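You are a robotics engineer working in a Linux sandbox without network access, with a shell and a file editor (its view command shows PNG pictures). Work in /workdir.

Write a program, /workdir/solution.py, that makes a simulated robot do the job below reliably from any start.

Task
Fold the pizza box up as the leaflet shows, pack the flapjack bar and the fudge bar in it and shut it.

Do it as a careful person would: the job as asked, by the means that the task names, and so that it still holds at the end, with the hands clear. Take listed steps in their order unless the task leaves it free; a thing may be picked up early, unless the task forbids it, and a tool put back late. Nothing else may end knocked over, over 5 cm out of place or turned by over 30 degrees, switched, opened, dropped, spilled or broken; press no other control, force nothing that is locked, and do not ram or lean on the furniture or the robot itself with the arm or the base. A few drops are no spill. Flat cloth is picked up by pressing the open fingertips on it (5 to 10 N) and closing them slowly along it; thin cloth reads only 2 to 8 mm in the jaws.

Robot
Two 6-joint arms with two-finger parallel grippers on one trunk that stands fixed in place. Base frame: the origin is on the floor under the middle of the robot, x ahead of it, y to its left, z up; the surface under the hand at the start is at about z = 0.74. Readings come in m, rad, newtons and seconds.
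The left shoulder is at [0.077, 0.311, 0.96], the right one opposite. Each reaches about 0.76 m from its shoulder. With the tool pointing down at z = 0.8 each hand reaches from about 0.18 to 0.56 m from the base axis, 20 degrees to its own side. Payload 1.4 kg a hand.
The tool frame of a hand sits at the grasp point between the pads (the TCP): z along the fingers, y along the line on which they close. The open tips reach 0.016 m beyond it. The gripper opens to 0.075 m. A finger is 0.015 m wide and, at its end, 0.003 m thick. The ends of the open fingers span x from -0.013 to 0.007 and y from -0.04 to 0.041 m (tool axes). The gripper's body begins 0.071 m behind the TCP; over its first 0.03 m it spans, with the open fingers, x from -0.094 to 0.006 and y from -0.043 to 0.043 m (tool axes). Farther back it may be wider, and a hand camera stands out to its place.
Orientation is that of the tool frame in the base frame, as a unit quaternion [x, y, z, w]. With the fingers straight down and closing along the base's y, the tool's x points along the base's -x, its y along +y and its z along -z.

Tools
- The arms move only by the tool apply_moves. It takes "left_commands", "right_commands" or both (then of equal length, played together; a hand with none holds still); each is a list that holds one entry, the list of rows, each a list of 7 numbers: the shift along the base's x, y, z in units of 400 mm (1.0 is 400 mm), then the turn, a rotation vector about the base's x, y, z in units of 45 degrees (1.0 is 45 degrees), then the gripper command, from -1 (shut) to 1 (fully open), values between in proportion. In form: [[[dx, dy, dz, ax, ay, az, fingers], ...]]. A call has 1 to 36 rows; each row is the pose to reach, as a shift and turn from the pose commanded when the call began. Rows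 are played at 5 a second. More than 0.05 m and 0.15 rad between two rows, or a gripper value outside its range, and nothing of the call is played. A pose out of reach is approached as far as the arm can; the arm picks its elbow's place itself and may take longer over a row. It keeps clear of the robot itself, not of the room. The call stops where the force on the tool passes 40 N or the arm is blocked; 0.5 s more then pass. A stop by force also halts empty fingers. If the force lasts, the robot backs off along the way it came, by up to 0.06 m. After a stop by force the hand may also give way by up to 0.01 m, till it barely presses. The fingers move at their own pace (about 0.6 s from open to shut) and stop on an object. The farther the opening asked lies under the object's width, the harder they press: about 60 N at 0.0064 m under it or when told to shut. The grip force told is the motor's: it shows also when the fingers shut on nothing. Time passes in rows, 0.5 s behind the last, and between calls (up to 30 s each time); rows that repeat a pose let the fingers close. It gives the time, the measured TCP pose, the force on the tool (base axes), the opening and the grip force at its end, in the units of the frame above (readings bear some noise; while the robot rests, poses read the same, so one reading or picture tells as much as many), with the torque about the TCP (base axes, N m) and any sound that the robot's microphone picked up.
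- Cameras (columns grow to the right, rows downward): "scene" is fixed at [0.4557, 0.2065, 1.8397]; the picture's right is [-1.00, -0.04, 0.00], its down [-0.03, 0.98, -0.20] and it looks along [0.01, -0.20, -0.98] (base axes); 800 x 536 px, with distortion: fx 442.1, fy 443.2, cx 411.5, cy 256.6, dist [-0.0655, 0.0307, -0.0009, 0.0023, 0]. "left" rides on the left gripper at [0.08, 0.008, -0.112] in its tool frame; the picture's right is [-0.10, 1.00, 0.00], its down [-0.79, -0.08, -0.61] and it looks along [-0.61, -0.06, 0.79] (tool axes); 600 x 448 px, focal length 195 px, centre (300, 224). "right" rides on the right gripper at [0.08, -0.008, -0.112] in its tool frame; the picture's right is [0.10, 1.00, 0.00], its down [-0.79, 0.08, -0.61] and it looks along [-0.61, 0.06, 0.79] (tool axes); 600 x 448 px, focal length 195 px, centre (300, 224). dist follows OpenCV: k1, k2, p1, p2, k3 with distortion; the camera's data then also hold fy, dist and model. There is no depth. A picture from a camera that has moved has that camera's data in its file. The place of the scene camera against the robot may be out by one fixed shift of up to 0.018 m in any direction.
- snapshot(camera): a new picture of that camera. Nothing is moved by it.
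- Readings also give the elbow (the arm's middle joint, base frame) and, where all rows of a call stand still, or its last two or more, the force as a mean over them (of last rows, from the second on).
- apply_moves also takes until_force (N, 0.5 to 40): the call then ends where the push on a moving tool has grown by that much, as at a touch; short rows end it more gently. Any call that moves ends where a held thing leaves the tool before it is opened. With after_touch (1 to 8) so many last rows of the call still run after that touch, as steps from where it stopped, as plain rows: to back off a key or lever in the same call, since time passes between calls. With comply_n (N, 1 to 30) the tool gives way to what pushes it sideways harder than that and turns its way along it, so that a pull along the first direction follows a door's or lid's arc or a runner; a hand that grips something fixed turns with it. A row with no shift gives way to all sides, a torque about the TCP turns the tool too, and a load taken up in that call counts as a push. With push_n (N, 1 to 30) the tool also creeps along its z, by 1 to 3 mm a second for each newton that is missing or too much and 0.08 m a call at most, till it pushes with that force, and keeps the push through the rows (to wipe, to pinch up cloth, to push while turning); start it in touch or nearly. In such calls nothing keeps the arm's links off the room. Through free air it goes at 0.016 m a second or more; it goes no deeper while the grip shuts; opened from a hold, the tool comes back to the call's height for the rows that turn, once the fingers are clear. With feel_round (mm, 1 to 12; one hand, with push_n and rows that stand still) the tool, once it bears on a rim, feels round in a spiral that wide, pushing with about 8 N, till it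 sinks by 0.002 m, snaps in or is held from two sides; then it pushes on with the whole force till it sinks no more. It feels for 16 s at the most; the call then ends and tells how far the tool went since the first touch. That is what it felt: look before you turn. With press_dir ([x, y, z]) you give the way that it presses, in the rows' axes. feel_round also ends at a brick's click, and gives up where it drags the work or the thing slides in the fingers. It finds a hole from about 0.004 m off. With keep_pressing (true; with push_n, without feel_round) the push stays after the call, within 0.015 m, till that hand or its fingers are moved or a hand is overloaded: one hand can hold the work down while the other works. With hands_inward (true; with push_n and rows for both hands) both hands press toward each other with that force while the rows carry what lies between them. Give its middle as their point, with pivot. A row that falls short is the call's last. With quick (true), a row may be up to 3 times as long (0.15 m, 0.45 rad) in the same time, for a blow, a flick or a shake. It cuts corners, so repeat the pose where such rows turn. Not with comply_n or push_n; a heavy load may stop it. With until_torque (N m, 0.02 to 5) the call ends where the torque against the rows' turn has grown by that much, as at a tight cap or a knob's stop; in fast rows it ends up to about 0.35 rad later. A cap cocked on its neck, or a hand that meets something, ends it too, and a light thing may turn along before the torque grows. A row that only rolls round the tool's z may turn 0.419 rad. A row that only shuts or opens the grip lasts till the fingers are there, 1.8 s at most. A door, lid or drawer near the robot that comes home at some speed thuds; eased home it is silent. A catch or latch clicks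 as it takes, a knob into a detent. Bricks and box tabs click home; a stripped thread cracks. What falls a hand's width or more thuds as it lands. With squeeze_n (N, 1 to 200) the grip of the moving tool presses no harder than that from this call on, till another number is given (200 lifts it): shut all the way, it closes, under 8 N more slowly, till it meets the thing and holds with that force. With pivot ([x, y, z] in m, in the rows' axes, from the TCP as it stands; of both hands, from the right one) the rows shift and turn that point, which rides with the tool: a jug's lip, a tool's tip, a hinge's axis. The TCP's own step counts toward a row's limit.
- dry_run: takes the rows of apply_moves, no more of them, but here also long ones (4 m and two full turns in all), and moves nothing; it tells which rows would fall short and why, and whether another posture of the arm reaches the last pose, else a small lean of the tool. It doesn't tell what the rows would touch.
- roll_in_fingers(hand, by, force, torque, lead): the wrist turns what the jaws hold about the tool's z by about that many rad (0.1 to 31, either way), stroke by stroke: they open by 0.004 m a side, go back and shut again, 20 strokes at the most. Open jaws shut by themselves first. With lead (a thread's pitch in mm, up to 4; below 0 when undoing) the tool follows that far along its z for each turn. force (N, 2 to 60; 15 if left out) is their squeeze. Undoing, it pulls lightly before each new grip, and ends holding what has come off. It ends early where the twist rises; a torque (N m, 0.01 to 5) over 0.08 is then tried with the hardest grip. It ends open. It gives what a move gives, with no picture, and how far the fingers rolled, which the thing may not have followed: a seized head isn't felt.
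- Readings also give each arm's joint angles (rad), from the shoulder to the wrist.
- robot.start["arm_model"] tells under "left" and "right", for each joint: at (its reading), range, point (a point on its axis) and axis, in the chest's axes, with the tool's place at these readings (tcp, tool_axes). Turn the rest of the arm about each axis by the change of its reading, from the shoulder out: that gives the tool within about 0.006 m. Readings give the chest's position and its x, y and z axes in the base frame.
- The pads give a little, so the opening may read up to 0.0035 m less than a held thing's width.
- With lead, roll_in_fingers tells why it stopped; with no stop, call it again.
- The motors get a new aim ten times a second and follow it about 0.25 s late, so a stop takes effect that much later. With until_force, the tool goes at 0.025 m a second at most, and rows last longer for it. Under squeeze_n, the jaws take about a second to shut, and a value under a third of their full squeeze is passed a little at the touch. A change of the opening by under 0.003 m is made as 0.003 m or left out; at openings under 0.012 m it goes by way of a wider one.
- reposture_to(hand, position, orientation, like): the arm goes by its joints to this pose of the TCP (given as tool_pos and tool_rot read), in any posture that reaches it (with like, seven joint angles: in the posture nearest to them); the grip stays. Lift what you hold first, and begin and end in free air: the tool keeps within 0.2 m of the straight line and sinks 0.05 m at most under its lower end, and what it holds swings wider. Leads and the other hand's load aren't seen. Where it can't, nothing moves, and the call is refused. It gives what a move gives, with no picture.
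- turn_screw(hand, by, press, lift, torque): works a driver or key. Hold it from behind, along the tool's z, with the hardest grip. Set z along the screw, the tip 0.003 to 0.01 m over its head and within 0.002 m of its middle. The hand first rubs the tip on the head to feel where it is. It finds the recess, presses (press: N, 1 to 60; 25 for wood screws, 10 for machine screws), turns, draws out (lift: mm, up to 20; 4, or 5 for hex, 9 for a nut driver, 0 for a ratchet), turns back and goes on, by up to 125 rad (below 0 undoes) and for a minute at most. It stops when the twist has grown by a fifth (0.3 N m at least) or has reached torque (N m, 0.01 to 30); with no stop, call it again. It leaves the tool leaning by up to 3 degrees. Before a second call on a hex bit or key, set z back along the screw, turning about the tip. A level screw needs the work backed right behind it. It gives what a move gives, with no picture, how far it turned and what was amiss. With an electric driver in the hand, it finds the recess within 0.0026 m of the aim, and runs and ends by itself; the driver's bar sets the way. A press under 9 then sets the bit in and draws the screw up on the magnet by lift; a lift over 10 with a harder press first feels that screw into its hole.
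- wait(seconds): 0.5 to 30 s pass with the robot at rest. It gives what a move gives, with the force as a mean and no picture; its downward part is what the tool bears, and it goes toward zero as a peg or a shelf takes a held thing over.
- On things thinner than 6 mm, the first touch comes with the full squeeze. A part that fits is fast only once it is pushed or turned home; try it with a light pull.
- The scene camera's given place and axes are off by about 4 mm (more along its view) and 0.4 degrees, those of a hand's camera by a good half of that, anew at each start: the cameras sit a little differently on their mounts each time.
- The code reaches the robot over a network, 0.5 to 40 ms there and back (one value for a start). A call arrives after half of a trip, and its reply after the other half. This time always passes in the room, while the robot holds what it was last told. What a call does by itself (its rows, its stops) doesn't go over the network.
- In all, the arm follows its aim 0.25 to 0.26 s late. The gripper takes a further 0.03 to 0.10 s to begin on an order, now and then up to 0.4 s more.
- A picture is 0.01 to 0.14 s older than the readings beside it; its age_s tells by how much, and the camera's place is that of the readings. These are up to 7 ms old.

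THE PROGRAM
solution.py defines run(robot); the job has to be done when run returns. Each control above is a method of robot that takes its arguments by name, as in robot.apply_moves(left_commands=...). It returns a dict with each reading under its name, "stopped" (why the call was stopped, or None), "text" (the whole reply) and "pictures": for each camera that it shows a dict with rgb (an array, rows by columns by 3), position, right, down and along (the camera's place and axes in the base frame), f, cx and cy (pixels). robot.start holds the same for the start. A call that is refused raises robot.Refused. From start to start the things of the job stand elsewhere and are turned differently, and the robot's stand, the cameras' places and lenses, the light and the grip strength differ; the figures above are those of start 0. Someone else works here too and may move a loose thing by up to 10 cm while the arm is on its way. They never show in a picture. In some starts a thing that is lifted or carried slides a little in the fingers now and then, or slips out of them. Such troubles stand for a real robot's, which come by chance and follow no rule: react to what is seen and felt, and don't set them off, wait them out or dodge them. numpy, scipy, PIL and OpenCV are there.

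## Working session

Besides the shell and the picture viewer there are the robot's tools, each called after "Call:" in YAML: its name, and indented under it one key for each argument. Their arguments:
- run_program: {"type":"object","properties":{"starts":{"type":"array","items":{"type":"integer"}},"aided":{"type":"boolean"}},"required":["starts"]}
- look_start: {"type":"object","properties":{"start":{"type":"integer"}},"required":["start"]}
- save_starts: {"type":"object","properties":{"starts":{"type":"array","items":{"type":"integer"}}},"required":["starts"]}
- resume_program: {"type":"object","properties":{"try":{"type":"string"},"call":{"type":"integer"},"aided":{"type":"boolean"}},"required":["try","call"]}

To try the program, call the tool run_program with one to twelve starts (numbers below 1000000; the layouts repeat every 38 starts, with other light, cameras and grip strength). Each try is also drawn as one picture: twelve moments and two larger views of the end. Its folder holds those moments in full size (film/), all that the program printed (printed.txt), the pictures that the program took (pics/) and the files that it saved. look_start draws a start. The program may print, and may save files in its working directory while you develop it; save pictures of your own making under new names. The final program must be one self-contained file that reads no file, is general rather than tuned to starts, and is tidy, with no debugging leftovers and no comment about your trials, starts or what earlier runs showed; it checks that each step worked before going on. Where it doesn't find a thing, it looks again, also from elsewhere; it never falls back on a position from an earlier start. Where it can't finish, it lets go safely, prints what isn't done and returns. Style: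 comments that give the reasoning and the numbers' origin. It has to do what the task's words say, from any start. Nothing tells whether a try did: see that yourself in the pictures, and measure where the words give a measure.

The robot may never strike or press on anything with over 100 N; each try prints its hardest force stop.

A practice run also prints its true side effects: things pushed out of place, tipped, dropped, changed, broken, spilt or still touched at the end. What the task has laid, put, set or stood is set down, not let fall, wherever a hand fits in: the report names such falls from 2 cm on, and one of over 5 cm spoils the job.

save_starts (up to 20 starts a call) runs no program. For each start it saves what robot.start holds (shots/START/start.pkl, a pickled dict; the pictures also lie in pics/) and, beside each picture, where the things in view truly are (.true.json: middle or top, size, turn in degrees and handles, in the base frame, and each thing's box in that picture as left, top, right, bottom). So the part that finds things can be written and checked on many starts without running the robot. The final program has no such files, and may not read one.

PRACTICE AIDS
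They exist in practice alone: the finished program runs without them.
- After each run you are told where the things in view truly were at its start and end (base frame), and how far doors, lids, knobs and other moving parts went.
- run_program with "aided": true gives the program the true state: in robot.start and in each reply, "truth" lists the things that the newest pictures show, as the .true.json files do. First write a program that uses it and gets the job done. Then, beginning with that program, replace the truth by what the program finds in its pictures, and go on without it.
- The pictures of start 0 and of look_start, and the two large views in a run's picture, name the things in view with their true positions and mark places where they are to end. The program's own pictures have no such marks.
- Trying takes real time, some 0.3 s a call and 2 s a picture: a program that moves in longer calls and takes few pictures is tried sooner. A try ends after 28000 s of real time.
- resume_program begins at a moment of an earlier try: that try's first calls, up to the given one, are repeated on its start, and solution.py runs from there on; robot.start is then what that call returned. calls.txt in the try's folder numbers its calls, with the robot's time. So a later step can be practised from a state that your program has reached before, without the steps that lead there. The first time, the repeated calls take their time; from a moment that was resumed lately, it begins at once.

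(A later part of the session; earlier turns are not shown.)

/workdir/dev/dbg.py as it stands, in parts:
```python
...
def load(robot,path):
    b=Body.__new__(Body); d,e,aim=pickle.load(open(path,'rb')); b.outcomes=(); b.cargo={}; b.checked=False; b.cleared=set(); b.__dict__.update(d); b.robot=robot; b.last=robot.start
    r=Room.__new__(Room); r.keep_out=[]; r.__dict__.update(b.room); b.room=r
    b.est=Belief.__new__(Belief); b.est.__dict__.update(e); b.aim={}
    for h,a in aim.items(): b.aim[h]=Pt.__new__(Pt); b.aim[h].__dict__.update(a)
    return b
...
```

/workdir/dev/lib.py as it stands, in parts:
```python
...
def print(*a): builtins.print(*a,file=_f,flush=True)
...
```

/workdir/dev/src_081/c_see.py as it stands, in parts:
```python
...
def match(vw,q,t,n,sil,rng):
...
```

```bash
cd /workdir; cat src/f_fold.py
```

```text
KEEP,GIVE=0.65,12.
# flap: the crease it turns about, its length, where along the crease the fingers may go
FLAPS={'side+':('side+',53.,(-70,70)),'side-':('side-',53.,(-70,70)),'wing+':('wing+',45.3,(-285,-208)),'wing-':('wing-',45.3,(-285,-208)),
       'flap':('flap',44.9,(-52,52)),'inner':('top',59.2,(-24,24)),'front':('front',59.,(-60,60))}
def crease_frame(st,name,along=0):
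    """A point of the crease, and the direction across it, away from the parent panel."""
    parent,p,d,_=PANELS[name]; R,t=st.frames()[parent]; d=np.array([*d,0.]); p=np.array([*p,0.])+abs(d[[1,0,2]])*along
    return t+R@p,R@d
def with_angles(st,angles):
    st=st.copy(); st.ang.update(angles); return st
def bent(name,angle): return {'top':angle/2,'inner':angle/2} if name=='inner' else {name:angle}
def bend(st,name): return st.ang['top']+st.ang['inner'] if name=='inner' else st.ang[name]
def arc(r,degrees): return r*heading(degrees)[:2]
class Jaws:
    """A hand whose jaws close across a level crease. Places are (out from the crease, up from the card's middle); lean > 0 tips the hand the way the flap folds."""
    def __init__(s,st,crease,h,sign,along,pitch):
        s.h,s.sign=h,sign; s.p,out=crease_frame(st,crease,along); s.out=unit(out*[1,1,0]); s.axis=cross(s.out,Z); s.p[2]=TABLE+THICK/2
        y=s.out*sign; s.R=rot(y,pitch)@np.array([cross(y,-Z),y,-Z]).T; s.tip=TIP-X*10*ramp(s.R[2,0],-0.1,0.1)
    def pose(s,which,place,lean,w,f=(0,0),grip=None):
        """which: -1 puts the inner fingertip at the place, 1 the outer one, 0 the point between them."""
        return Pt(s.p+s.out*place[0]+Z*place[1],rot(s.axis,lean)@s.R,w,s.tip+Y*which*s.sign*w/2,s.out*f[0]+Z*f[1],grip)
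    def pin(s,d,lean,w,press=0,grip=None,up=0,both=False):
        return s.pose(both-1,[-d,THICK/2+up]+arc(both*w/2,lean),lean,w,(0,-press),grip)
    def place(s,p): return np.array([(p-s.p)@s.out,p[2]-s.p[2]])
def rate(b,h,keys,other=None):
    """The worth of a hand's key poses: their least clearance, which counts for little beyond 12 mm."""
    m=np.inf
    for pt,card,touch in keys:
        m=min(m,b.spare(h,pt,card,touch,other))
        if m<-15: return m
    return min(m,12)+0.1*min(m,40)
# ---------------------------------------------------------------- folding a flap with one hand
FLAT_LEAN,MOST_LEAN=-2.2,46.
def pinch_steps(L,d,start,goal,lean0=0.):
    """(flap angle, lean of the hand, opening) while one fingertip pins the card d inside the crease and the other carries the flap's edge round."""
    out=[]; A=np.array([-d,THICK/2]); lean=lean0
    for th in np.r_[np.arange(start,goal,1.),goal]:
        E=arc(L,th)-A; psi,far=azimuth(E),np.linalg.norm(E)
        if not out: overlap=far*np.sin(np.radians(psi-lean0))
        stuck=psi-np.degrees(np.arcsin(min(overlap/far,1)))
        lean=max(lean,min(max(min(stuck,lean+1) if th-lean<58 else lean0,th-78 if th>78 else lean0),MOST_LEAN))
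        if lean>=MOST_LEAN and th-lean<40: out.append((th,lean,out[-1][2])); break
        w=max(far*np.cos(np.radians(psi-lean))+THICK/2*abs(np.sin(np.radians(th-lean))),0)
        if th>90+lean: w=(d*np.sin(np.radians(th))+THICK)/np.sin(np.radians(th-lean))
        out.append((th,lean,w))
    return np.array(out)
def farthest(name): return {'inner':28,'side+':36,'side-':36}.get(name,40)
def plan_pinch(b,st,name,draws=100):
    crease,L,span=FLAPS[name]; now=bend(st,name); touch=(name,crease,PANELS[crease][0])+('fear+','fear-')*(name=='inner')
    cards=[Card(with_angles(st,bent(name,a))) for a in(now,max(now,45),135)]
    def score(h,sign,along,pitch):
        J=Jaws(st,crease,h,sign,along,pitch); d=OPEN-7-L
        keys=[(J.pin(d,MOST_LEAN,62,21),cards[1],touch),(J.pin(6,FLAT_LEAN,OPEN,27),cards[0],touch),(J.pin(20,0,OPEN,up=70),cards[0],touch),(J.pin(farthest(name),MOST_LEAN,20,21),cards[2],touch)]
        if name=='inner': keys=[(J.pin(10,42,60,21),cards[1],touch),*keys[1:3]]
        return rate(b,h,keys)-0.12*abs(pitch)-abs(along-np.mean(span))*0.02+min(b.room.on_table(J.p-J.out*15)-10,0)
    return search(score,list(HANDS),[1,-1],span,(-40,40),draws=draws)
def rest_angle(farthest): return KEEP*(farthest-GIVE)
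def pinch_pass(b,name,how,goal,squeeze,hold):
    """Fold the flap toward `goal` once and let it go. Returns how far it can have gone."""
    crease,L,_=FLAPS[name]; st=b.est.box(); J=Jaws(st,crease,*how); h=J.h; now=max(bend(st,name),0); low=now<LOW; lean=FLAT_LEAN
    d=6 if low else min(OPEN-7-L*np.cos(np.radians(now)),farthest(name)); S=pinch_steps(L,d,now,goal,lean); w0=min(S[0,2]+(11 if low else 14),OPEN)
    high=L*np.sin(np.radians(now))+12; above=J.pin(d,lean,w0,up=high); press=24 if low else 21
    if np.linalg.norm(b.aim[h].point(above.at)-above.point())>60 or np.trace(b.aim[h].R.T@above.R)<2.8: b.travel(h,J.pin(d,lean,w0,up=high+20))
    b.go(h,above,step=15,free=True,squeeze_n=200)
    off=(above.point()-b.here(h).point(above.at))*[0.7,0.7,0]
    def down(w,force,grip=None): return J.pin(d,FLAT_LEAN,w,force,grip,-3,low).but(off,grip=grip)
    rows=b.path(h,[down(w0,0)],step=12); rows+=rows[-1:]+between(rows[-1],down(w0,press+3*low),12); rows+=rows[-1:]
    rows+=between(rows[-1],down(S[0,2],press+3*low,S[0,2]-20),2.7); rows+=rows[-1:]*3
    caught=True
    if low:
        b.play({h:rows},again=2,squeeze_n=squeeze); rows=[]; rep(b,h,'catch'); caught=b.width(h)>L-9 and b.last[h+'_finger_force']>5
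        if caught: d=max(b.width(h)+1-L,1); S=pinch_steps(L,d,now,goal,lean)
    if caught:
        t=np.r_[0,np.cumsum(np.maximum(abs(np.diff(S[:,1]))/np.where(S[1:,1]<(22 if low else 8),3.5,6),abs(np.diff(S[:,2]))/4))+1e-6]
        for k in np.linspace(0,t[-1],int(t[-1])+2)[1:]:
            th,lean,w=(np.interp(k,t,S[:,i]) for i in range(3)); grip=max(w-20+12*ramp(th,100,135),0)
            rows.append(J.pin(d,lean,w,press,grip,up=-3-lean/12).but(off*low,grip=grip))
        b.play({h:rows},again=2,carry_on=S[-1,0]>100,squeeze_n=squeeze); rep(b,h,'d%.0f %s'%(d,I(S[-1])))
        if b.last[h+'_finger_force']>3 or S[-1,0]>100: b.wait(hold)
    high=max(high,L*np.sin(np.radians(min(rest_angle(S[-1,0]+20),90)))+14)
    b.go(h,J.pin(d,lean,OPEN,press*0.5),J.pin(d,lean*0.6*(not low),OPEN,3),J.pin(d,0,OPEN,up=high),step=15,spin=8,squeeze_n=200,again=1,carry_on=True)
    return S[-1,0]+(8 if low else 25) if caught else 25
LOW=10
def fold_flap(b,name,how,least,most=145):
    """Pinch the flap up, further each time, until it rests at `least` degrees."""
    def spread(low,high):
        low,high=low-4,max(high,low+5); top=0.2*(low+high)
        return {name:(low-top,high-top),'top':(top-3,top+3)} if name=='inner' else {name:(low,high)}
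    h=how[0]; make_way(b,OTHER[h]); let_go(b,h)
    b.travel(h,Jaws(b.est.box(),FLAPS[name][0],*how).pin(15,0,OPEN,up=30+40*(name=='inner' or bend(b.est.box(),name)>15))); st=observe(b,h)
    for _ in range(5):
        now=bend(st,name)
        if now>=least: return
        goal,squeeze,hold=(50,17,2) if now<LOW else (70,10,2) if now<22 else (145,11,2 if now<38 else 4)
        b.outcomes=(spread(now,rest_angle(goal+25)),)
        b.outcomes=(spread(now,rest_angle(pinch_pass(b,name,how,min(goal,most),squeeze,hold))),); st=review(b,h)
# ---------------------------------------------------------------- holding the card down
RIM=((89,89),(-55,55),52)
def hold_pose(st,h,u,v,z,tilt,side,roll,up=0,press=0):
    """Shut fingertips on the card, or a little apart on the front wall's rim, which then lies between them."""
    p=st.c+st.R@[u,v,THICK]; R=leaning(h,p,tilt,side,roll)
    return Pt(p+Z*(z+up),R,3*(z>0),TIP-X*10*ramp(R[2,0],-0.1,0.1),-Z*press)
def plan_hold(b,st,h,patch,cards,other,draws=100,press=18):
    """The best way for a hand to press somewhere on the patch (range of u, range of v, height). A hold that it has already is kept if it will do."""
    *spans,z=patch; touch=('front','top','inner','fear+','fear-','flap') if z else ('base','back','lid','front')
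    def score(u,v,*lean):
        pt=hold_pose(st,h,u,v,z,*lean,press=press); m=rate(b,h,[(pt,cards[0],touch)],other); tilt=np.hypot(*lean[:2])
        if m>-15: m=min(m,rate(b,h,[(pt,c,touch) for c in cards[1:]]+[(pt.but(Z*(35 if z else 65),f=(0,0,0)),cards[0],())],other if z else None))
        return m-0.05*tilt-0.25*max(tilt-24,0)-0.01*abs(lean[2])-0.02*abs(v-np.mean(spans[1]))+min(b.room.on_table(pt.point())-20,0)
    now=b.holding.get(h)
    if now and now[2]==z and all(lo<=x<=hi for x,(lo,hi) in zip(now,spans)) and score(*now[:2],*now[3:])>4: return score(*now[:2],*now[3:]),now
    value,(u,v,*lean)=search(score,*spans,(-30,40),(-30,30),(-100,100),draws=2*draws)
    return value,[u,v,z,*lean]
def best_pair(b,st,options,draws):
    """The best way to share the work: (score, working hand's arguments, holding hand's). Each option is a plan for the working hand: its score, its arguments, its key poses from where the work begins, and the patch to be held."""
    best=(-np.inf,None,None)
    for value,how,keys,patch in sorted(options,key=lambda f:-f[0]-2*(OTHER[f[1][0]] in b.holding)):
        if value<-15 and best[1] is None: best=(value,how,None)
        if value<max(best[0],-15) or best[0]>10: continue
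        h=how[0]; q0,q1=(inverse(h,p.tcp,p.R) for p in(rest_pose(h),keys[0][0]))
        other=np.r_[b.bulk(h,*(k[0] for k in keys)),obstacle(*(arm_balls(h,q0+(q1-q0)*t,OPEN) for t in(0.4,0.7)))]
        held=plan_hold(b,st,OTHER[h],patch,list(dict.fromkeys(k[1] for k in keys)),other,draws)
        best=max(best,(min(value,held[0]+3),how,held[1]),key=lambda f:f[0])
    return best
def let_go(b,h):
    if h not in b.holding: return
    g=OTHER[h]; pt=b.aim[h].but(f=(0,0,0)); up=pt.but(Z*65)
    if apart(b.balls(h,up),b.bulk(g))<20: b.travel(g,rest_pose(g))
    del b.holding[h]; b.go(h,pt,up,step=20)
def come_clear(b):
    """End all pushing, and lift both hands off the work together, so that neither gets in the other's way; then draw them apart."""
    b.holding={}; eased={}
    for h in HANDS: pt=b.here(h); eased[h]=pt.but(w=max(pt.w,20))
    lift=max(TABLE+85-min(pt.point(TIP)[2] for pt in eased.values()),0); near=apart(b.balls('left'),b.bulk('right'))<60
    raised={h:pt.but(Z*lift) for h,pt in eased.items() if near or lift>10 and pt.point(TIP)[2]<TABLE+75}
    parted={h:pt.but(unit((shoulder(h)-pt.tcp)*[1,1,0])*55) for h,pt in raised.items() if near}
    for poses in({h:eased[h] for h in raised},raised,parted):
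        with suppress(Stuck):
            if poses: b.play({h:b.path(h,[pt],step=14) for h,pt in poses.items()},squeeze_n=200,again=1,carry_on=True)
def make_way(b,h):
    let_go(b,h)
    if not b.at_rest(h): b.travel(h,rest_pose(h))
def take_hold(b,h,how):
    """Have the other hand hold the box for hand h. 18 N on the card gives 10 N of friction, twice what a fold takes."""
    g=OTHER[h]; let_go(b,h)
    if b.holding.get(g)==how: return
    make_way(b,h); let_go(b,g); rim=how[2]>0; b.travel(g,hold_pose(b.est.box(),g,*how,up=35 if rim else 65)); st=observe(b,g)
    over=hold_pose(st,g,*how,up=7); shift=follow(b,g,[over],step=14,most=10)
    if rim: shift=settle(b,g,over,shift,most=10)
    pt=hold_pose(st,g,*how,press=14 if rim else 18).but(shift*[1,1,0]); b.holding[g]=how; b.go(g,pt,pt,pt,again=1); rep(b,g,'hold')
def follow(b,h,pts,shift=None,step=9,most=25,**kw):
    """Go through the poses, aiming off by `shift`; return the shift that also makes up for the error now left."""
    shift=np.zeros(3) if shift is None else shift
    b.go(h,*(p.but(shift,grip=p.grip) for p in pts),step=step,again=1,carry_on=True,**kw); err=pts[-1].point()-b.here(h).point(pts[-1].at); b.err=err; b.err_t=b.last['time_s']
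    shift=shift+0.9*err; return shift*min(1,most/np.linalg.norm(shift))
def settle(b,h,pt,shift,times=2,**kw):
    for _ in range(times):
        if np.linalg.norm(b.err)>2.5: shift=follow(b,h,[pt,pt],shift,**kw)
    return shift
# ---------------------------------------------------------------- folding a flap with two hands
def scoop_pose(J,L,angle,start,lean,gap=0,force=(0,0),w=34):
    """The outer pad behind a flap that stood at `start`: the flap's edge bears on the pad until the flap is the steeper of the two, then the fingertip bears on the flap. `force` is (toward the crease, round it)."""
    face=max(angle,90+lean); overlap=np.interp(angle,[35,80],[min(L*np.sin(np.radians(start))+THICK/2,14),14])
    tip=arc(L,angle)-arc(overlap,face)+arc(THICK/2*np.cos(np.radians(face-angle))+3*ramp(angle,95,150),face-90)
    return J.pose(1,tip+[gap,0],lean,w,arc(-force[0],angle)+arc(force[1],angle+90))
def plan_scoop(b,st,name,goal,draws=100):
    crease,L,span=FLAPS[name]; now=st.ang[name]; cards=[Card(with_angles(st,{name:a})) for a in(now,min(goal,100),goal)]; touch=(name,PANELS[name][0])
    def keys(h,sign,along,pitch,lean):
        J=Jaws(st,crease,h,sign,along,pitch); first=scoop_pose(J,L,now,now,lean,gap=9)
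        return [(first.but(Z*45),cards[0],()),(first,cards[0],touch),(scoop_pose(J,L,min(goal,100),now,lean),cards[1],touch),(scoop_pose(J,L,goal,now,lean),cards[2],touch)]
    def plan(h,part):
        def score(sign,along,pitch,lean): return rate(b,h,keys(h,sign,along,pitch,lean))-0.06*abs(pitch)-0.05*abs(lean+12)-0.2*max(45-now+lean,0)
        value,how=search(score,[1,-1],part,(-40,40),(-30,15),draws=draws//2)
        lo,hi=(-75,125 if st.ang['front']<5 else 60) if name[0]=='s' else (-290,-165)
        return value,[h]+how,keys(h,*how),((max(how[1]-reach,lo),min(how[1]+reach,hi)),(-68,68),0)
    cuts=np.linspace(*span,4); reach=110 if name[0]=='s' else 60
    return best_pair(b,st,[plan(h,tuple(cuts[i:i+2])) for h in HANDS for i in range(3)],draws)
def scoop(b,name,plan,goal,force=0,seconds=5):
    """Push a flap that stands ajar round to `goal` and keep it there, while the other hand holds the box."""
    _,(*how,lean),hold=plan; h=how[0]; crease,L,_=FLAPS[name]; take_hold(b,h,hold)
    st=b.est.box(); now=st.ang[name]; b.travel(h,scoop_pose(Jaws(st,crease,*how),L,now,now,lean,gap=9).but(Z*45))
    st=observe(b,h); J=Jaws(st,crease,*how); begin=now=max(st.ang[name],0); free=min(goal,130)
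    def pose(a,**k): return scoop_pose(J,L,a,now,lean,**k)
    def pushing(a): return pose(a,force=(np.interp(a,[25,60],[2,0]),np.interp(a,[0,90,150],[1,2.5,4])*min(0.3+(a-now)/40,1)))
    b.outcomes=({name:(max(now-5,20),105),**{n:(-50,8) if force else (st.ang[n]-6,st.ang[n]+6) for n in HINGES if PANELS[n][0]==name}},)
    shift=follow(b,h,[pose(now,gap=9)],step=14)
    for end in([85] if begin<70<95<free else [])+[free]:
        rows=[pushing(a) for a in np.linspace(begin,end,int(abs(end-begin)/8)+2)]; shift=follow(b,h,rows,shift*0.7,most=12); begin=end; rep(b,h,'at%d'%end)
    if goal>free:
        rows=[pushing(a) for a in np.linspace(free,goal,4)[1:]]
        if force:
            rows=[rows[0].but(shift*[1,1,0],f=-J.out*4.5-Z*4)]
            for down in range(8,force+1,4):
                pt=pose(goal).but(shift*[1,1,0],f=-J.out*7-Z*down); b.go(h,*rows,pt,pt,step=6,again=1); rows=[]; rep(b,h,str(down))
                if b.here(h).point(pt.at)[2]<pt.point()[2]+1: break
        else: settle(b,h,rows[-1],follow(b,h,rows,shift*0.7,step=6,most=12),most=14)
    b.wait(seconds); rep(b,h,'held')
    back=min(max(rest_angle(goal),now),85); b.go(h,*[pose(a,force=(0,(a-100)/15)) for a in(130,105) if a<goal],pose(back,gap=6),pose(back,gap=6).but(Z*50),step=14,again=1,carry_on=True)
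    review(b,h)
# ---------------------------------------------------------------- the ears
SHUT=BALLS[BALLS[:,4]!=0]
EAR_ARM=45.
def ear_touch(st,name,angle,h,tilt,side,roll,low,twist,lead):
    """Shut fingers against the outer face of an ear: the fingertip's place, the tool's axes, the way to push, and where on the ear they bear (from its crease, above the side's)."""
    su,sv=(1 if name[0]=='f' else -1),(1 if name[-1]=='+' else -1); F,t=with_angles(st,{name:angle}).frames()[name]; push=unit(F[:,2]*[1,1,0])
    R=rot(cross(push,Z),lead)@rot(Z,su*sv*twist*(70-angle))@leaning(h,st.c+st.R@[88.2*su,86.6*sv,0],tilt,side,roll)
    L=(SHUT[:,:3]-TIP+4*X)@R.T@F; r=SHUT[:,3]; along,up=EAR_ARM+su*L[:,0],low+sv*L[:,1]
    deep=np.where((along<60+0.7*r)&(up<51+0.7*r),L[:,2]+r,-99); i=deep.argmax(); soft=np.exp((deep-deep[i])/1.5)
    return t+F@[(88.2+EAR_ARM)*su,(86.6+low)*sv,-deep[i]-THICK/2],R,push,soft@along/soft.sum(),soft@up/soft.sum(),deep[i]
def ear_pose(st,name,angle,*how,gap=0,up=0,push=0):
    p,R,n=ear_touch(st,name,angle,*how)[:3]; p[2]=max(p[2],TABLE+12)
    return Pt(p-n*gap+Z*up,R,0,TIP-4*X,n*push)
def plan_ear(b,st,name,goal=142,draws=100):
    touch=(name,'base','back','front'); start=st.ang[name]; stages=[a for a in(15,65,110,goal) if a>start]; cards=[Card(with_angles(st,{name:a})) for a in(start,*stages)]
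    def keys(*how): return [(ear_pose(st,name,start,*how,gap=9,up=60),cards[0],()),(ear_pose(st,name,start,*how,gap=4),cards[0],touch),*((ear_pose(st,name,a,*how),c,touch) for a,c in zip(stages,cards[1:]))]
    def tipping(*how):
        """A push high on the ear and near its crease tips the side wall. Early in the sweep that jams the ear's corner on the floor, late it bends the wall back out."""
        bear=np.array([ear_touch(st,name,a,*how)[3:] for a in(max(start,10),130)])
        return [16*(start<45),6]@np.maximum(bear[:,1]/np.maximum(bear[:,0],10)-0.45,0)+0.25*np.maximum(bear[:,2]-12,0).sum()
    def plan(h):
        score,how=search(lambda *x:rate(b,h,keys(h,*x))-tipping(h,*x)-0.04*np.hypot(*x[:2]),(-20,45),(-35,35),(-100,100),(11,28),(0,0.9),(0,25),draws=draws*3//2)
        return score,[h]+how,keys(h,*how),RIM if st.ang['front']>60 else ((-125,60) if name[0]=='f' else (-60,125),(-65,65),0)
    return best_pair(b,st,[plan(h) for h in HANDS],draws)
def fold_ear(b,name,plan,goal,seconds):
    """Sweep an ear round to `goal` with shut fingers, while the other hand holds the box."""
    _,how,hold=plan; h=how[0]; side=PANELS[name][0]; take_hold(b,h,hold)
    st=b.est.box(); b.travel(h,ear_pose(st,name,st.ang[name],*how,gap=9,up=60)); st=observe(b,h); start=last=st.ang[name]
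    def pose(a,**k): return ear_pose(st,name,a,*how,**k)
    b.outcomes=({name:(start-10,125),**({} if b.locked else {side:(st.ang[side]-13,st.ang[side]+5)})},)
    shift=follow(b,h,[pose(start,gap=9,up=60),pose(start,gap=9,up=3)],step=14,most=10)
    for end in(a for a in(50,goal) if a>start):
        rows=[pose(a,push=0.5+1.5*max(a,0)/140,up=np.interp(a,[0,70,140],[0,4,-1])) for a in np.linspace(last,end,int((end-last)/10)+2)]
        shift=follow(b,h,rows,shift*0.7,step=15,most=10); last=end; rep(b,h,'at%d'%end)
        if np.linalg.norm(b.err)>22: break
    else: settle(b,h,rows[-1],shift,most=12); b.wait(seconds); rep(b,h,'held')
    back=min(last-45,80); b.go(h,*(pose(a,push=1) for a in(140,120,100) if a<last-10),pose(back,gap=3,up=3),pose(back,gap=3,up=62),step=14,again=1,carry_on=True)
    review(b,h)
# ---------------------------------------------------------------- the front wall
def curled(total):
    """The three creases of the front as the inner wall goes round."""
    front=np.interp(total,[35,70,110,150,180,210,270],[0,10,42,72,82,87,90]); top=min(0.52*(total-front),90)
    return {'front':front,'top':top,'inner':total-front-top}
def curl_pose(J,total,scoop,gap=0):
    """The inner fingertip behind the inner wall, until that has come up and leans over the ears."""
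    a=curled(total); under=max(total,104+scoop)
    tip=arc(53,a['front'])+arc(6.9,a['front']+a['top'])+arc(52.3,total)-arc(np.interp(total,[80,125],[24,20]),under)+arc(np.interp(total,[100,170],[3.5,1.3]),under-90)
    if tip[1]<0.5: tip+=arc((0.5-tip[1])/np.sin(np.radians(under)),under)
    force=[np.interp(total,[30,70,110,148],v) for v in([0,-3,-3,-2.5],[0,1.2,-0.3,-2])]
    return J.pose(-1,tip+[gap,0],np.interp(total,[85,140],[scoop,-15]),np.interp(total,[100,150],[0,62]),force)
# total angle: the inner fingertip's place (out, up), the opening and the force (out, up)
OVER={158:(-35,76,62,-3,-2),168:(-28,68,62,0.5,-3),183:(-27,58,55,1,-5),205:(-30,45,40,1,-6)}
def over_pose(J,total):
    """The fingertip slides out along the inner wall for a long lever, then draws the front wall back off the ears, which it would jam, and presses down."""
    out,up,w,*force=OVER[total]; return J.pose(-1,(out,up),-15,w,force)
ROLLED={'front':90,'top':82,'inner':97,'side+':89,'side-':89,'fear+':90,'fear-':90}
UNROLLED=(((84,94),(73,83),(95,105)),((74,92),(25,55),(85,120)),((38,66),(10,22),(20,85)),((10,40),(8,18),(15,55)))
def plan_press(b,st,h,other,draws=100):
    st=with_angles(st,ROLLED); return plan_hold(b,st,h,((88,88),(-68,68),52),[Card(st)],other,draws,26)
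def curled_up(st): return bend(st,'inner')>75
def wedged(st): return st.ang['front']>75 and st.ang['front']+bend(st,'inner')>215
def plan_roll(b,st,draws=100):
    touch=('front','top','inner','fear+','fear-'); cards=[Card(st)]+[Card(with_angles(st,curled(a))) for a in(110,158,205,270)]
    def keys(h,sign,along,pitch,scoop):
        J=Jaws(st,'front',h,sign,along,pitch); first=roll_start(J,st,scoop); poses=curl_pose(J,110,scoop),over_pose(J,158),over_pose(J,205),J.pose(1,(1.3,16),0,35)
        return [(first.but(Z*50),cards[0],()),(first,cards[0],touch)]+[(pt,c,touch) for pt,c in zip(poses,cards[1:])][2*curled_up(st):]
    def plan(h,span):
        def worth(sign,along,pitch,scoop): return rate(b,h,keys(h,sign,along,pitch,scoop))-0.1*abs(pitch+20*sign*np.sign(along))-0.1*(scoop+40)-0.08*(45-abs(along))
        score,how=search(worth,[1,-1],span,(-40,40),(-40,-22),draws=draws*2//3)
        if score>-15: score=min(score,plan_press(b,st,OTHER[h],b.bulk(h,Jaws(st,'front',h,*how[:3]).pose(0,(-3,10),0,9)),draws//2)[0]+3)
        return score,[h]+how,keys(h,*how),((-42,10),(-65,65),0)
    return best_pair(b,st,[plan(h,span) for h in HANDS for span in((-45,-20),(20,45))],draws)
def upright_pose(J,front,start,scoop,**kw):
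    """The outer pad stands the front wall up; the curled inner wall, 58 mm long, passes between the jaws."""
    return scoop_pose(J,53,front,start,max(scoop,-28),w=70,**kw)
def roll_start(J,st,scoop):
    """Where the fingers begin: before the inner wall's edge, or astride the front if an earlier go has left it curled."""
    if curled_up(st): return upright_pose(J,st.ang['front'],st.ang['front'],scoop,gap=16)
    if st.ang['front']<30: return curl_pose(J,st.ang['front']+bend(st,'inner'),scoop,gap=18).but(f=(0,0,0))
    return curl_pose(J,118,scoop,gap=18).but(f=(0,0,0))
def roll_over(b,plan):
    """Carry the inner wall's edge up, over the ears and down, then seat its tabs."""
    _,(*how,scoop),hold=plan; h=how[0]; take_hold(b,h,hold)
    st=b.est.box(); b.travel(h,roll_start(Jaws(st,'front',*how),st,scoop).but(Z*50)); st=observe(b,h)
    J=Jaws(st,'front',*how); last=min(st.ang['front']+bend(st,'inner'),118); clicks=max(b.clicks+1,2); loose={n:(72,92) for n in ROLLED if n[-1] in'+-'}
    b.outcomes=tuple({**dict(zip(('front','top','inner'),ranges)),**loose} for ranges in UNROLLED)
    shift=follow(b,h,[roll_start(J,st,scoop)],step=14)
    if curled_up(st):
        now=st.ang['front']; shift=follow(b,h,[upright_pose(J,a,now,scoop,force=(0,2)) for a in np.linspace(now,90,7)],shift*0.7,step=5,most=12,squeeze_n=20); rep(b,h,'upright')
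    else:
        for a in(a for a in(80,115,140) if a>last):
            shift=follow(b,h,[curl_pose(J,t,scoop) for t in np.linspace(last,a,6)[1:]],shift*0.7,step=8 if a<100 else 4,most=12,squeeze_n=20); rep(b,h,str(a)); last=a
        pt=over_pose(J,158); shift=settle(b,h,pt,follow(b,h,[pt,pt],shift*0.7,step=4,most=16),1,most=16); shift-=J.out*(shift@J.out); rep(b,h,'158')
    for a in(168,183,205)[2*curled_up(st):]: shift=follow(b,h,[over_pose(J,a)]*2,shift*0.7,step=3,most=12); rep(b,h,str(a))
    if b.err[2]<-7: b.go(h,*[b.aim[h].but(f=J.out*5-Z*14)]*3,step=3,again=1,carry_on=True); rep(b,h,'harder')
    heard=b.clicks; close_wall(b,h,J,shift*[1,1,0])
    if b.width(h)<5: b.outcomes=b.outcomes[2:]
    try: seat_tabs(b,h,J,clicks)
    finally:
        if b.clicks>=heard+2: b.locked=True; b.est.fix(ROLLED); b.outcomes=({},)
    b.go(h,*[b.here(h).but(w=26 if b.locked else 60)]*2,squeeze_n=200,again=1,carry_on=True); come_clear(b); make_way(b,OTHER[h]); st=review(b,h)
    if b.clicks>=2 and st.ang['front']+bend(st,'inner')>258: b.locked=True; b.est.fix(ROLLED)
def close_wall(b,h,J,shift):
    """Work the jaws down over the double wall and squeeze it, in turns. Fingertips on the floor would jam, so they are lifted off it first."""
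    for down in(10,16,22):
        wedge=[J.pose(1,(1.3,z),lean,35,(-1,-down*part)).but(shift) for z,lean,part in((34,-10,0.5),(22,-5,1),(16,0,1),(16,0,1))]
        b.go(h,*wedge,step=4,again=3,carry_on=True,squeeze_n=20); rep(b,h,'down'); deep=J.place(b.here(h).point(J.tip))[1]<20
        if deep: b.go(h,*[J.pose(1,(1.3,16),0,35).but(shift/2)]*3,again=1,carry_on=True); rep(b,h,'up')
        b.go(h,*[J.pose(1,(1.3,16),0,9,(0,0 if deep else -6)).but(shift/2,grip=0)]*6,step=5,again=2,carry_on=True,squeeze_n=55); rep(b,h,'hard')
        if b.width(h)<13: break
def seat_tabs(b,h,J,clicks):
    """Squeeze the double wall until the tabs are over their slots, and have the other hand press them in."""
    if not 5<b.width(h)<16: return
    g=OTHER[h]; clamp=J.pose(0,(J.place(b.here(h).point(J.tip))[0],10),0,9,(0,-8))
    for n,a in ROLLED.items(): b.est.expect(n,a,2)
    b.go(h,clamp,clamp,clamp,again=1,carry_on=True,squeeze_n=200); rep(b,h,'eased')
    pt=b.aim[g].but(f=(0,0,0)); del b.holding[g]; b.go(g,pt,pt.but(Z*65),step=20); value,how=plan_press(b,b.est.box(),g,b.bulk(h),200); log('press %.0f'%value,I(how))
    b.est.loosen(place=5,yaw=1.5); b.travel(g,hold_pose(b.est.box(),g,*how,up=35)); st=observe(b,g,steady=False)
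    for u in(88.5,91.5,86,90):
        over=hold_pose(st,g,u,*how[1:],up=7); shift=settle(b,g,over,follow(b,g,[over],step=14,most=10),most=10)*[1,1,0]
        for f in(15,30):
            pt=hold_pose(st,g,u,*how[1:],press=f).but(shift); b.go(g,pt,pt,pt,again=2,carry_on=True); rep(b,g,str(f))
            if b.here(g).point(pt.at)[2]<TABLE+40: break
        b.wait(1.5)
        if b.clicks<clicks: b.go(h,*[clamp.but(w=14)]*3,again=1,carry_on=True); rep(b,h,'loose')
        if b.clicks>=clicks: return b.go(g,over)
        b.go(h,*[clamp]*3,again=2,carry_on=True); b.go(g,b.here(g).but(Z*(over.point()[2]-b.here(g).point(over.at)[2])),over,again=2,carry_on=True)
```

```bash
cd /workdir; python3 - <<'E'
import glob,re
for f in sorted(glob.glob('runs/0[78][0-9]_start*/out.txt')):
    L=[l for l in open(f) if 'head pan' not in l or 'click' in l]
    for i,l in enumerate(L):
        if l.startswith('press '):
            out=[]
            for m in L[i+1:i+40]:
                if m[0] in '#@': break
                v=re.match(r'    (15|30) [lr] (-?\d+),-?\d+,(-?\d+) e (-?\d+)',m)
                if v: out.append('%s:%s/%s'%(v.group(1),v.group(2),v.group(3)))
                if 'click' in m: out.append('C'*m.count('click'))
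                if 'loose' in m: out.append('|')
            if len(out)>3 or 'C' not in ''.join(out): print(f[5:-8],l.split()[2],' '.join(out))
            else: print('.',end='')
E
```

```text
072_start26 86,22,52,36,19,-97 15:86/53 30:84/44 CC |
072_start9 86,-68,52,18,28,-53 15:83/56 30:79/49 | CC 15:84/54 30:81/47
...076_start6 86,-55,52,-3,25,24 15:84/58 30:83/55 | 15:88/57 30:85/53 CC
.......080_start17 86,-61,52,9,28,6 15:83/55 30:80/49 CC |
080_start3 86,-56,52,16,29,3 15:82/51 30:77/69 | 15:78/69 CC 30:78/47
.080_start5 86,-51,52,5,30,2 15:79/75 30:58/43 | 15:87/54 CC 30:85/47
080_start8 86,-57,52,-2,20,0 15:69/36 30:61/28 | 15:94/87 30:66/50 | 15:63/29 30:59/25 |
081_start1 88,-44,52,7,30,2 15:61/25 | 15:63/26 | 15:61/28 | 15:61/26 |
..081_start13 88,-43,52,14,30,-22 15:87/55 30:83/47 CC |
081_start22 88,-54,52,8,24,-43 15:86/52 30:83/47 CC |
...083_start20 88,-46,52,14,30,-16 15:88/56 30:85/52 CC |
083_start21 88,-53,52,5,24,-35 15:84/51 30:82/45 CC |
.083_start24 88,-53,52,13,20,-2 15:89/50 30:86/46 | 15:88/50 30:86/47 | 15:81/54 30:78/50 | 15:86/54 30:84/50 |
.083_start25 88,-51,52,9,26,-36 15:84/52 30:82/47 | 15:91/53 30:88/48 | CC 15:81/49 30:79/45
..083_start28 88,-45,52,10,30,0 15:87/55 30:89/46 | 15:89/53 30:87/50 | 15:81/57 CC 30:78/50
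..084_start20 88,-58,52,14,19,-24 15:91/51 30:88/47 | 15:89/52 30:87/48 | 15:83/56 30:80/51 CC
084_start21 88,-55,52,5,24,-43 15:85/51 30:83/46 CC |
..084_start31 88,-58,52,11,27,-9 15:85/53 30:84/48 CC |
...084_start35 88,-56,52,9,27,12 15:66/44 30:48/16 | 15:82/70 30:53/24 | 15:82/79 30:51/33 | 15:85/77 30:54/32 |
.084_start36 88,-43,52,7,22,-47 15:66/24 | 15:81/52 30:78/47 | 15:68/45 30:54/25 | 15:75/47 30:59/25 |
..
```

```bash
cd /workdir; sed -n 1,70p runs/084_start35/out.txt | cut -c1-210; n=$(grep -n '#pinch wing+' runs/084_start35/out.txt | head -1 | cut -d: -f1); sed -n "$((n-12)),$((n+14))p" runs/084_start35/out.txt | cut -c1-200; python3 -c "
import pickle;L=pickle.load(open('dev/layouts.pkl','rb'));print(L[35])"
```

```text
survey 1 blan 0.86 508,-212,78 leaf 1.93 742,-329,9 flap 0.59 440,92,120 fudg 0.63 544,192,0
  v1s none 0.88/107 B505,-211,78 
  v2l  0.84/133  
  v3l  0.89/162  
  v4r  0.91/212  
  v5r  0.89/171  
edge 0,326
@1 27.3
#clear away the fudge 0  t27 cpu5
clear 8 left 540,184,0 55/21 543,226,-16 0 1,0,-6,0
bar 0.62 544,184,0 540,184,0 true 543,187,748,-178,0
    down l 395,40,10 e -1,0,-1 F 0,0,1 w75/0 | 
    grip l 395,40,10 e 0,-1,-1 F 1,1,2 w47/10 | 
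lack 0
    set l 438,52,9 e 2,2,2 F 0,2,3 w47/10 | 
bar 0.61 -3,2,-178 true 540,228,748,165,0
@2 49.5
#clear away the fudge 0  t50 cpu10
@3 53.7
#clear away the flapjack 0  t54 cpu11
clear 7 left 440,84,122 195/-1 440,305,140 0 -1,0,1,0
bar 0.58 444,84,122 440,84,122 true 442,86,748,-58,0
    down l 279,120,10 e 2,1,0 F -1,0,3 w75/0 | 
    grip l 278,121,8 e 0,2,-2 F -1,-4,-1 w47/9 | 
lack 0
    set l 493,172,7 e 0,4,0 F -1,1,4 w47/7 | 
bar 0.63 -4,3,0 true 434,305,748,-40,0
@4 81.9
#clear away the flapjack 0  t82 cpu22
@5 85.6
pinch side- only -18
  places 1 best 7
slide 505,-212,78 -> 470,-185,78 14 right -64,1,2,-1,-4
  v6r  0.88/231  
    on r -65,7,2 e -1,7,-1 F -1,0,12 w0/45 | 
    dragged r -44,34,3 e 0,-6,0 F -2,-9,8 w0/46 | B488,-193,78
  v7r  0.88/236  
@6 98.4
#pinch side- 1:r,-1,-55,-35  t98 cpu27
  v8r  0.86/137  
    catch r -58,-108,-5 e -3,1,-4 F 1,-4,24 w57/16 | 
   !! row 11 (right hand): the arm was blocked (hand on s 
    d5 50,44,56 r -57,-93,32 e 0,0,0 F 0,1,2 w35/0 | side-=4
  v9r  0.91/140  
    catch r -59,-115,-6 e -6,0,-5 F -1,0,26 w49/15 | side-=2 B495,-195,79
   !! row 10 (right hand): the arm was blocked (hand on s 
    d1 50,41,52 r -57,-113,29 e 0,0,0 F -2,0,2 w31/0 | side-=5 B520,-192,77
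  v10r  0.89/159 B512,-191,77 
   !!  ["right OOR: row 3 (row 3: the arm can't take that pose from this posture; short by 0.01 m and 0.035 rad)"]
   !! row 11 (right hand): the arm was blocked (hand on s 
    catch r -68,-99,16 e 0,0,0 F 0,1,5 w62/0 | side-=1 TILT1
  v11r  0.89/140 side-=5 B531,-194,79 
   !! row 12 (right hand): the arm was blocked (hand on s 
    catch r -72,-75,21 e 0,0,0 F -1,-4,6 w62/0 | side-=1 B526,-193,79 TILT1
  v12r  0.90/141 B521,-192,79 TILT1 
   !! row 10 (right hand): the arm was blocked (hand on s ["right OOR: row 9 (row 9: the arm can't take that pose from this posture; short by 0.021 m and 0.052 rad)"]
    catch r -72,-70,14 e 0,0,0 F 0,-4,2 w72/0 | TILT1
  v13r  0.84/142 TILT1 
@7 146.1
pinch side- only -17
  places 3 best 7
slide 521,-188,80 -> 455,-140,80 14 right -66,0,0,-2,-6
STUCK no clear way for the right arm
@8 153.3
pinch side+ only -19
  places 5 best 2
slide 521,-188,80 -> 455,-140,80 14 right -64,-1,4,-2,6
  v14r  0.93/232 side-=5 B494,-192,82 
STUCK the box has moved
@9 163.1
    30 r 79,-46,54 e -7,4,-1 F 3,-5,19 w1/0 | top=75 inner=105
   !!  ['heard: click, click']
  v99l  0.84/137 top=78 inner=101 B427,-161,81 
@32 1103.4
pinch wing+ only -26
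  places 1 best 13
shift 426,-159,81 -> 515,40,60 4:s,l,-1,2,-22,0 side+ 1
  v100l  0.94/122  
    grasp l 4,91,31 e 2,4,-6 F 3,4,0 w3/15 | B422,-161,81
    there l 246,28,34 e 3,3,-3 F 0,0,1 w3/15 | B509,37,60 TILT1
  v101l  0.92/132  
@33 1121.3
#pinch wing+ 12:r,1,-228,-4  t1121 cpu215
  v102r  0.91/130  
    catch r -225,101,0 e 1,6,1 F 3,3,22 w47/18 | 
    d3 50,46,46 r -226,70,-5 e 0,-3,-1 F 1,2,16 w27/0 | 
  v103r  0.92/129 B504,35,59 ERR wing+:11~6
  v104r  0.85/216  ERR wing+:7~4
    catch r -231,99,-3 e -4,3,-1 F -1,3,24 w32/0 | back=-3 lid=-6 B498,34,58 TILT16
  v105r  0.93/122 back=-0 lid=0 B421,55,72 ERR wing+:6~5
  v106r  0.94/186  
    catch r -254,119,-22 e -26,20,-21 F 2,0,0 w37/0 | B354,63,83 TILT20
  v107r  0.87/131  
  v108r  0.95/190  
  v109r  0.94/138  
   !!  ["right OOR: row 8 (row 8: the arm would meet the robot's body; short by 0.006 m and 0.07 rad)"]
   !!  ["right OOR: row 1 (row 1: the arm would meet the robot's body; short by 0.006 m and 0.07 rad)"]
{'box': (np.float64(505.0), np.float64(-211.0), 78.0), 'edge': (0.5, np.float64(324.0)), 'leaf': (np.float64(742.0), np.float64(-329.0), np.float64(9.0)), 'bars': {'flapjack': (np.float64(442.0), np.float64(86.0), -58.0), 'fudge': (np.float64(543.0), np.float64(187.0), -178.0)}}
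```

View /workdir/runs/084_start35/film.png

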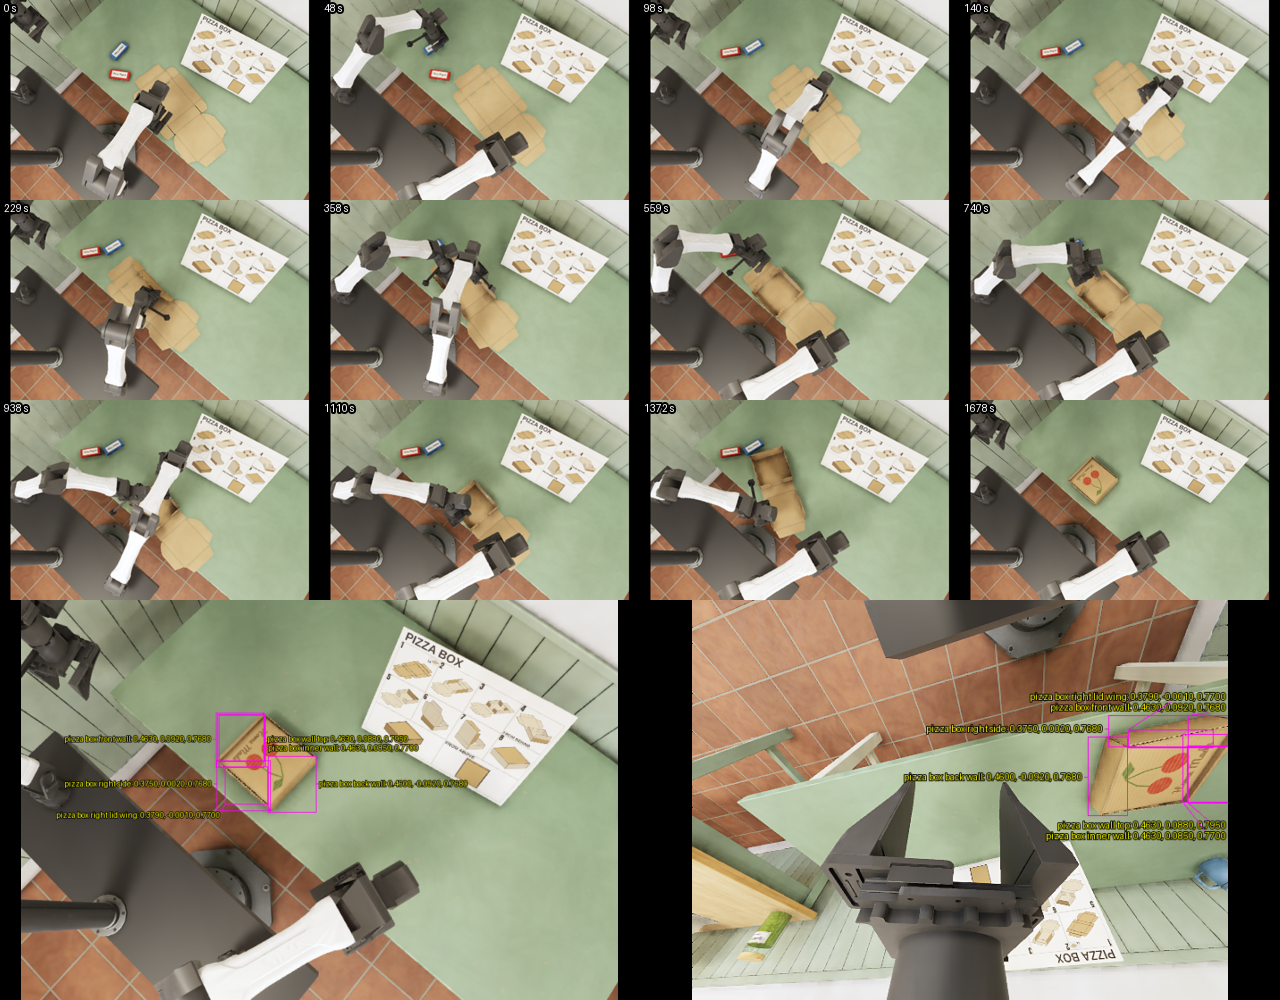

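```bash
cd /workdir; cat src/g_place.py
```

```text
# ---------------------------------------------------------------- moving the box about
SIDES=('side+','side-')
def wall_pose(st,name,h,sign,along,pitch,slant,w=30,up=0):
    """The jaws astride a standing wall, 17 mm down from its top."""
    a=st.ang[name]; return Jaws(st,name,h,sign,along,pitch).pose(0,arc(36,a)+[0,up],a-90+slant,w)
def handles(st): return [n for n in SIDES if st.ang[n]>50]
def plan_shift(b,st,goal,draws=100):
    """The best grip on a side wall for the way to the goal, or for as much of it as one grip can do."""
    here=place_of(st); best=(-np.inf,)
    for part in(1,0.7,0.45,0.25):
        states=[st,placed(st,here+way(here,goal)*part)]; cards=[Card(s) for s in states]
        def score(name,*how):
            keys=[(wall_pose(s,name,*how,up=up),c,(name,)) for up in(0,45) for s,c in zip(states,cards)]
            return rate(b,how[0],keys)-0.05*abs(how[3])-0.25*abs(how[4])-0.03*abs(how[2])
        value,how=search(score,handles(st),list(HANDS),[1,-1],(-55,55),(-45,45),(-15,20),draws=2*draws)
        best=max(best,(min(value,3)+part,how,part),key=lambda f:f[0])
        if value>3: break
    return best
def drag(b,h,start,end,press,above=14):
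    """Come down from `above`, and slide the fingertips along with this press. Returns how far they went."""
    shift=follow(b,h,[start.but(Z*above)],step=14); push=(0.55*unit(end.point()-start.point())-Z)*press
    down=start.but(shift*0.7,f=-Z*press); b.go(h,down,down,step=6); before=b.here(h).point(start.at); rep(b,h,'on')
    last=end.but(shift*0.7,f=push); b.go(h,down.but(f=push),last,last,step=12); moved=b.here(h).point(start.at)-before; rep(b,h,'dragged')
    b.go(h,end.but(Z*5),end.but(Z*60),step=14); return moved
def plan_slide(b,st,goal,draws=100):
    """The flat blank is slid by the middle of its area, 65 mm behind the middle of the floor, so that it hardly turns."""
    there=placed(st,[*goal[:2],place_of(st)[2]]); cards=[Card(st),Card(there)]
    def score(h,u,v,*lean):
        keys=[(hold_pose(s,h,u,v,0,*lean,up=up),c,('base','back')) for up in(0,50) for s,c in zip((st,there),cards)]
        return rate(b,h,keys)-0.05*np.hypot(*lean[:2])-0.01*abs(lean[2])-0.1*np.hypot(u+65,v)
    return *search(score,list(HANDS),(-120,0),(-50,50),(-20,45),(-30,30),(-100,100),draws=2*draws),there
def slide_blank(b,goal):
    value,(h,u,v,*lean),there=plan_slide(b,b.est.box(),goal); log('slide',I(place_of(b.est.box())),'->',I(goal),'%.0f'%value,h,I([u,v,*lean]))
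    if value<-8: raise Stuck('no hand can slide the blank')
    make_way(b,OTHER[h]); b.travel(h,hold_pose(b.est.box(),h,u,v,0,*lean,up=60)); st=observe(b,h)
    b.outcomes=({},); moved=drag(b,h,*(hold_pose(s,h,u,v,0,*lean) for s in(st,there)),9)
    b.est.locate(place_of(st)+moved*[1,1,0],12); review(b,h)
def shift_box(b,goal):
    """Slide the box to the goal by a side wall."""
    if not handles(b.est.box()): return slide_blank(b,goal)
    for _ in range(4):
        st=b.est.box()
        if np.linalg.norm(way(place_of(st),goal)*[1,1,3])<20: return
        value,how,part=plan_shift(b,st,goal); h=how[1]; log('shift',I(place_of(st)),'->',I(goal),fmt((value,how)),how[0],part)
        if value<-8: raise Stuck('no hand can take the box by a wall')
        make_way(b,OTHER[h]); let_go(b,h); b.travel(h,wall_pose(st,*how,w=45,up=45))
        st=observe(b,h); here=place_of(st); change=way(here,goal)*part; grasp=wall_pose(st,*how); shut=grasp.but(w=0)
        b.go(h,wall_pose(st,*how,w=45,up=45),grasp,step=14,free=True); b.play({h:between(grasp,shut,4)+[shut]*3},squeeze_n=12); rep(b,h,'grasp')
        states=[placed(st,here+change*t) for t in np.linspace(0,1,int(np.linalg.norm(change*[1,1,4])/14)+2)]
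        b.outcomes=({},); arrived=b.play({h:[wall_pose(s,*how,w=0,up=4) for s in states]+[wall_pose(states[-1],*how,w=0)]*2}); rep(b,h,'there')
        end=states[-1] if arrived else min(states,key=lambda s:np.linalg.norm(wall_pose(s,*how).tcp-b.here(h).tcp))
        b.go(h,wall_pose(end,*how,w=30),wall_pose(end,*how,w=45,up=45),step=12,squeeze_n=200,again=1,carry_on=True)
        b.est.locate(place_of(end),7); review(b,h)
def rim_points(st):
    """Points along all edges of the card, in the box's own frame."""
    F=frames(st.ang); return np.array([F[NAMES[int(i)]][1]+F[NAMES[int(i)]][0][:,:2]@(u,v) for i,u,v,_,_ in SAMP[::4]])
def elbow_room(b,points,place):
    """How far (mm) the card at this place keeps from the chest, the leaflet and each bar, and from hanging too far over the table's edge."""
    P=points@rot(Z,place[2]).T+[*place[:2],TABLE]; solid=beyond(P,b.room.solids()).min(0); edge=b.room.on_table(P)
    return np.r_[solid-[10,20,10,10][:len(solid)],edge.min()+65,edge[points[:,0]>-95].min()+25]
def find_place(b,st,step,now):
    """A place to which the box can be slid and where the step has more room than `now`. The likeliest places are tried first."""
    here=place_of(st); points=rim_points(st); tight=np.minimum(elbow_room(b,points,here)-3,0); best=(now+4,None); tried=[]
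    places=PLACES if handles(st) else PLACES[PLACES[:,2]==60]*[1,1,0]+here*Z
    for place in places[np.argsort(step.unease(places)+(0.01 if handles(st) else 0.1)*np.linalg.norm((places-here)*[1,1,2],axis=1))]:
        if any(np.linalg.norm((place-p)*[1,1,2.5])<38 for p in tried+[here]) or elbow_room(b,points,place).min()<0: continue
        if any((elbow_room(b,points,here+way(here,place)*t)<tight).any() for t in(0.5,0.25,0.75,0.12,0.37,0.62,0.87)): continue
        tried.append(place); best=max(best,(step.plan(b,placed(st,place),70)[0],place),key=lambda f:f[0])
        if best[0]>=step.good+3*(len(tried)<5) and best[1] is not None or len(tried)>=16: break
    log('  places',len(tried),'best %.0f'%best[0])
    return best[1]
PLACES=np.stack(np.meshgrid(np.arange(320,581,15.),np.arange(-230,71,15.),np.arange(15,126,7.5)),-1).reshape(-1,3)
def unease(u,middle,spread):
    """Ranks places by how far the box's point `u` along its length, and its heading, are from the middle of a region where the planners find most room."""
    def rank(places):
        a=np.radians(places[:,2]); return (((places+u*np.c_[np.cos(a),np.sin(a),0*a]-middle)/spread)**2).sum(1)
    return rank
FOR_TRAY,FOR_WINGS,FOR_LID=unease(0,(415,-70,75),(45,110,40)),unease(-240,(365,-150,55),(40,70,28)),unease(0,(430,-50,90),(80,120,15))
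```

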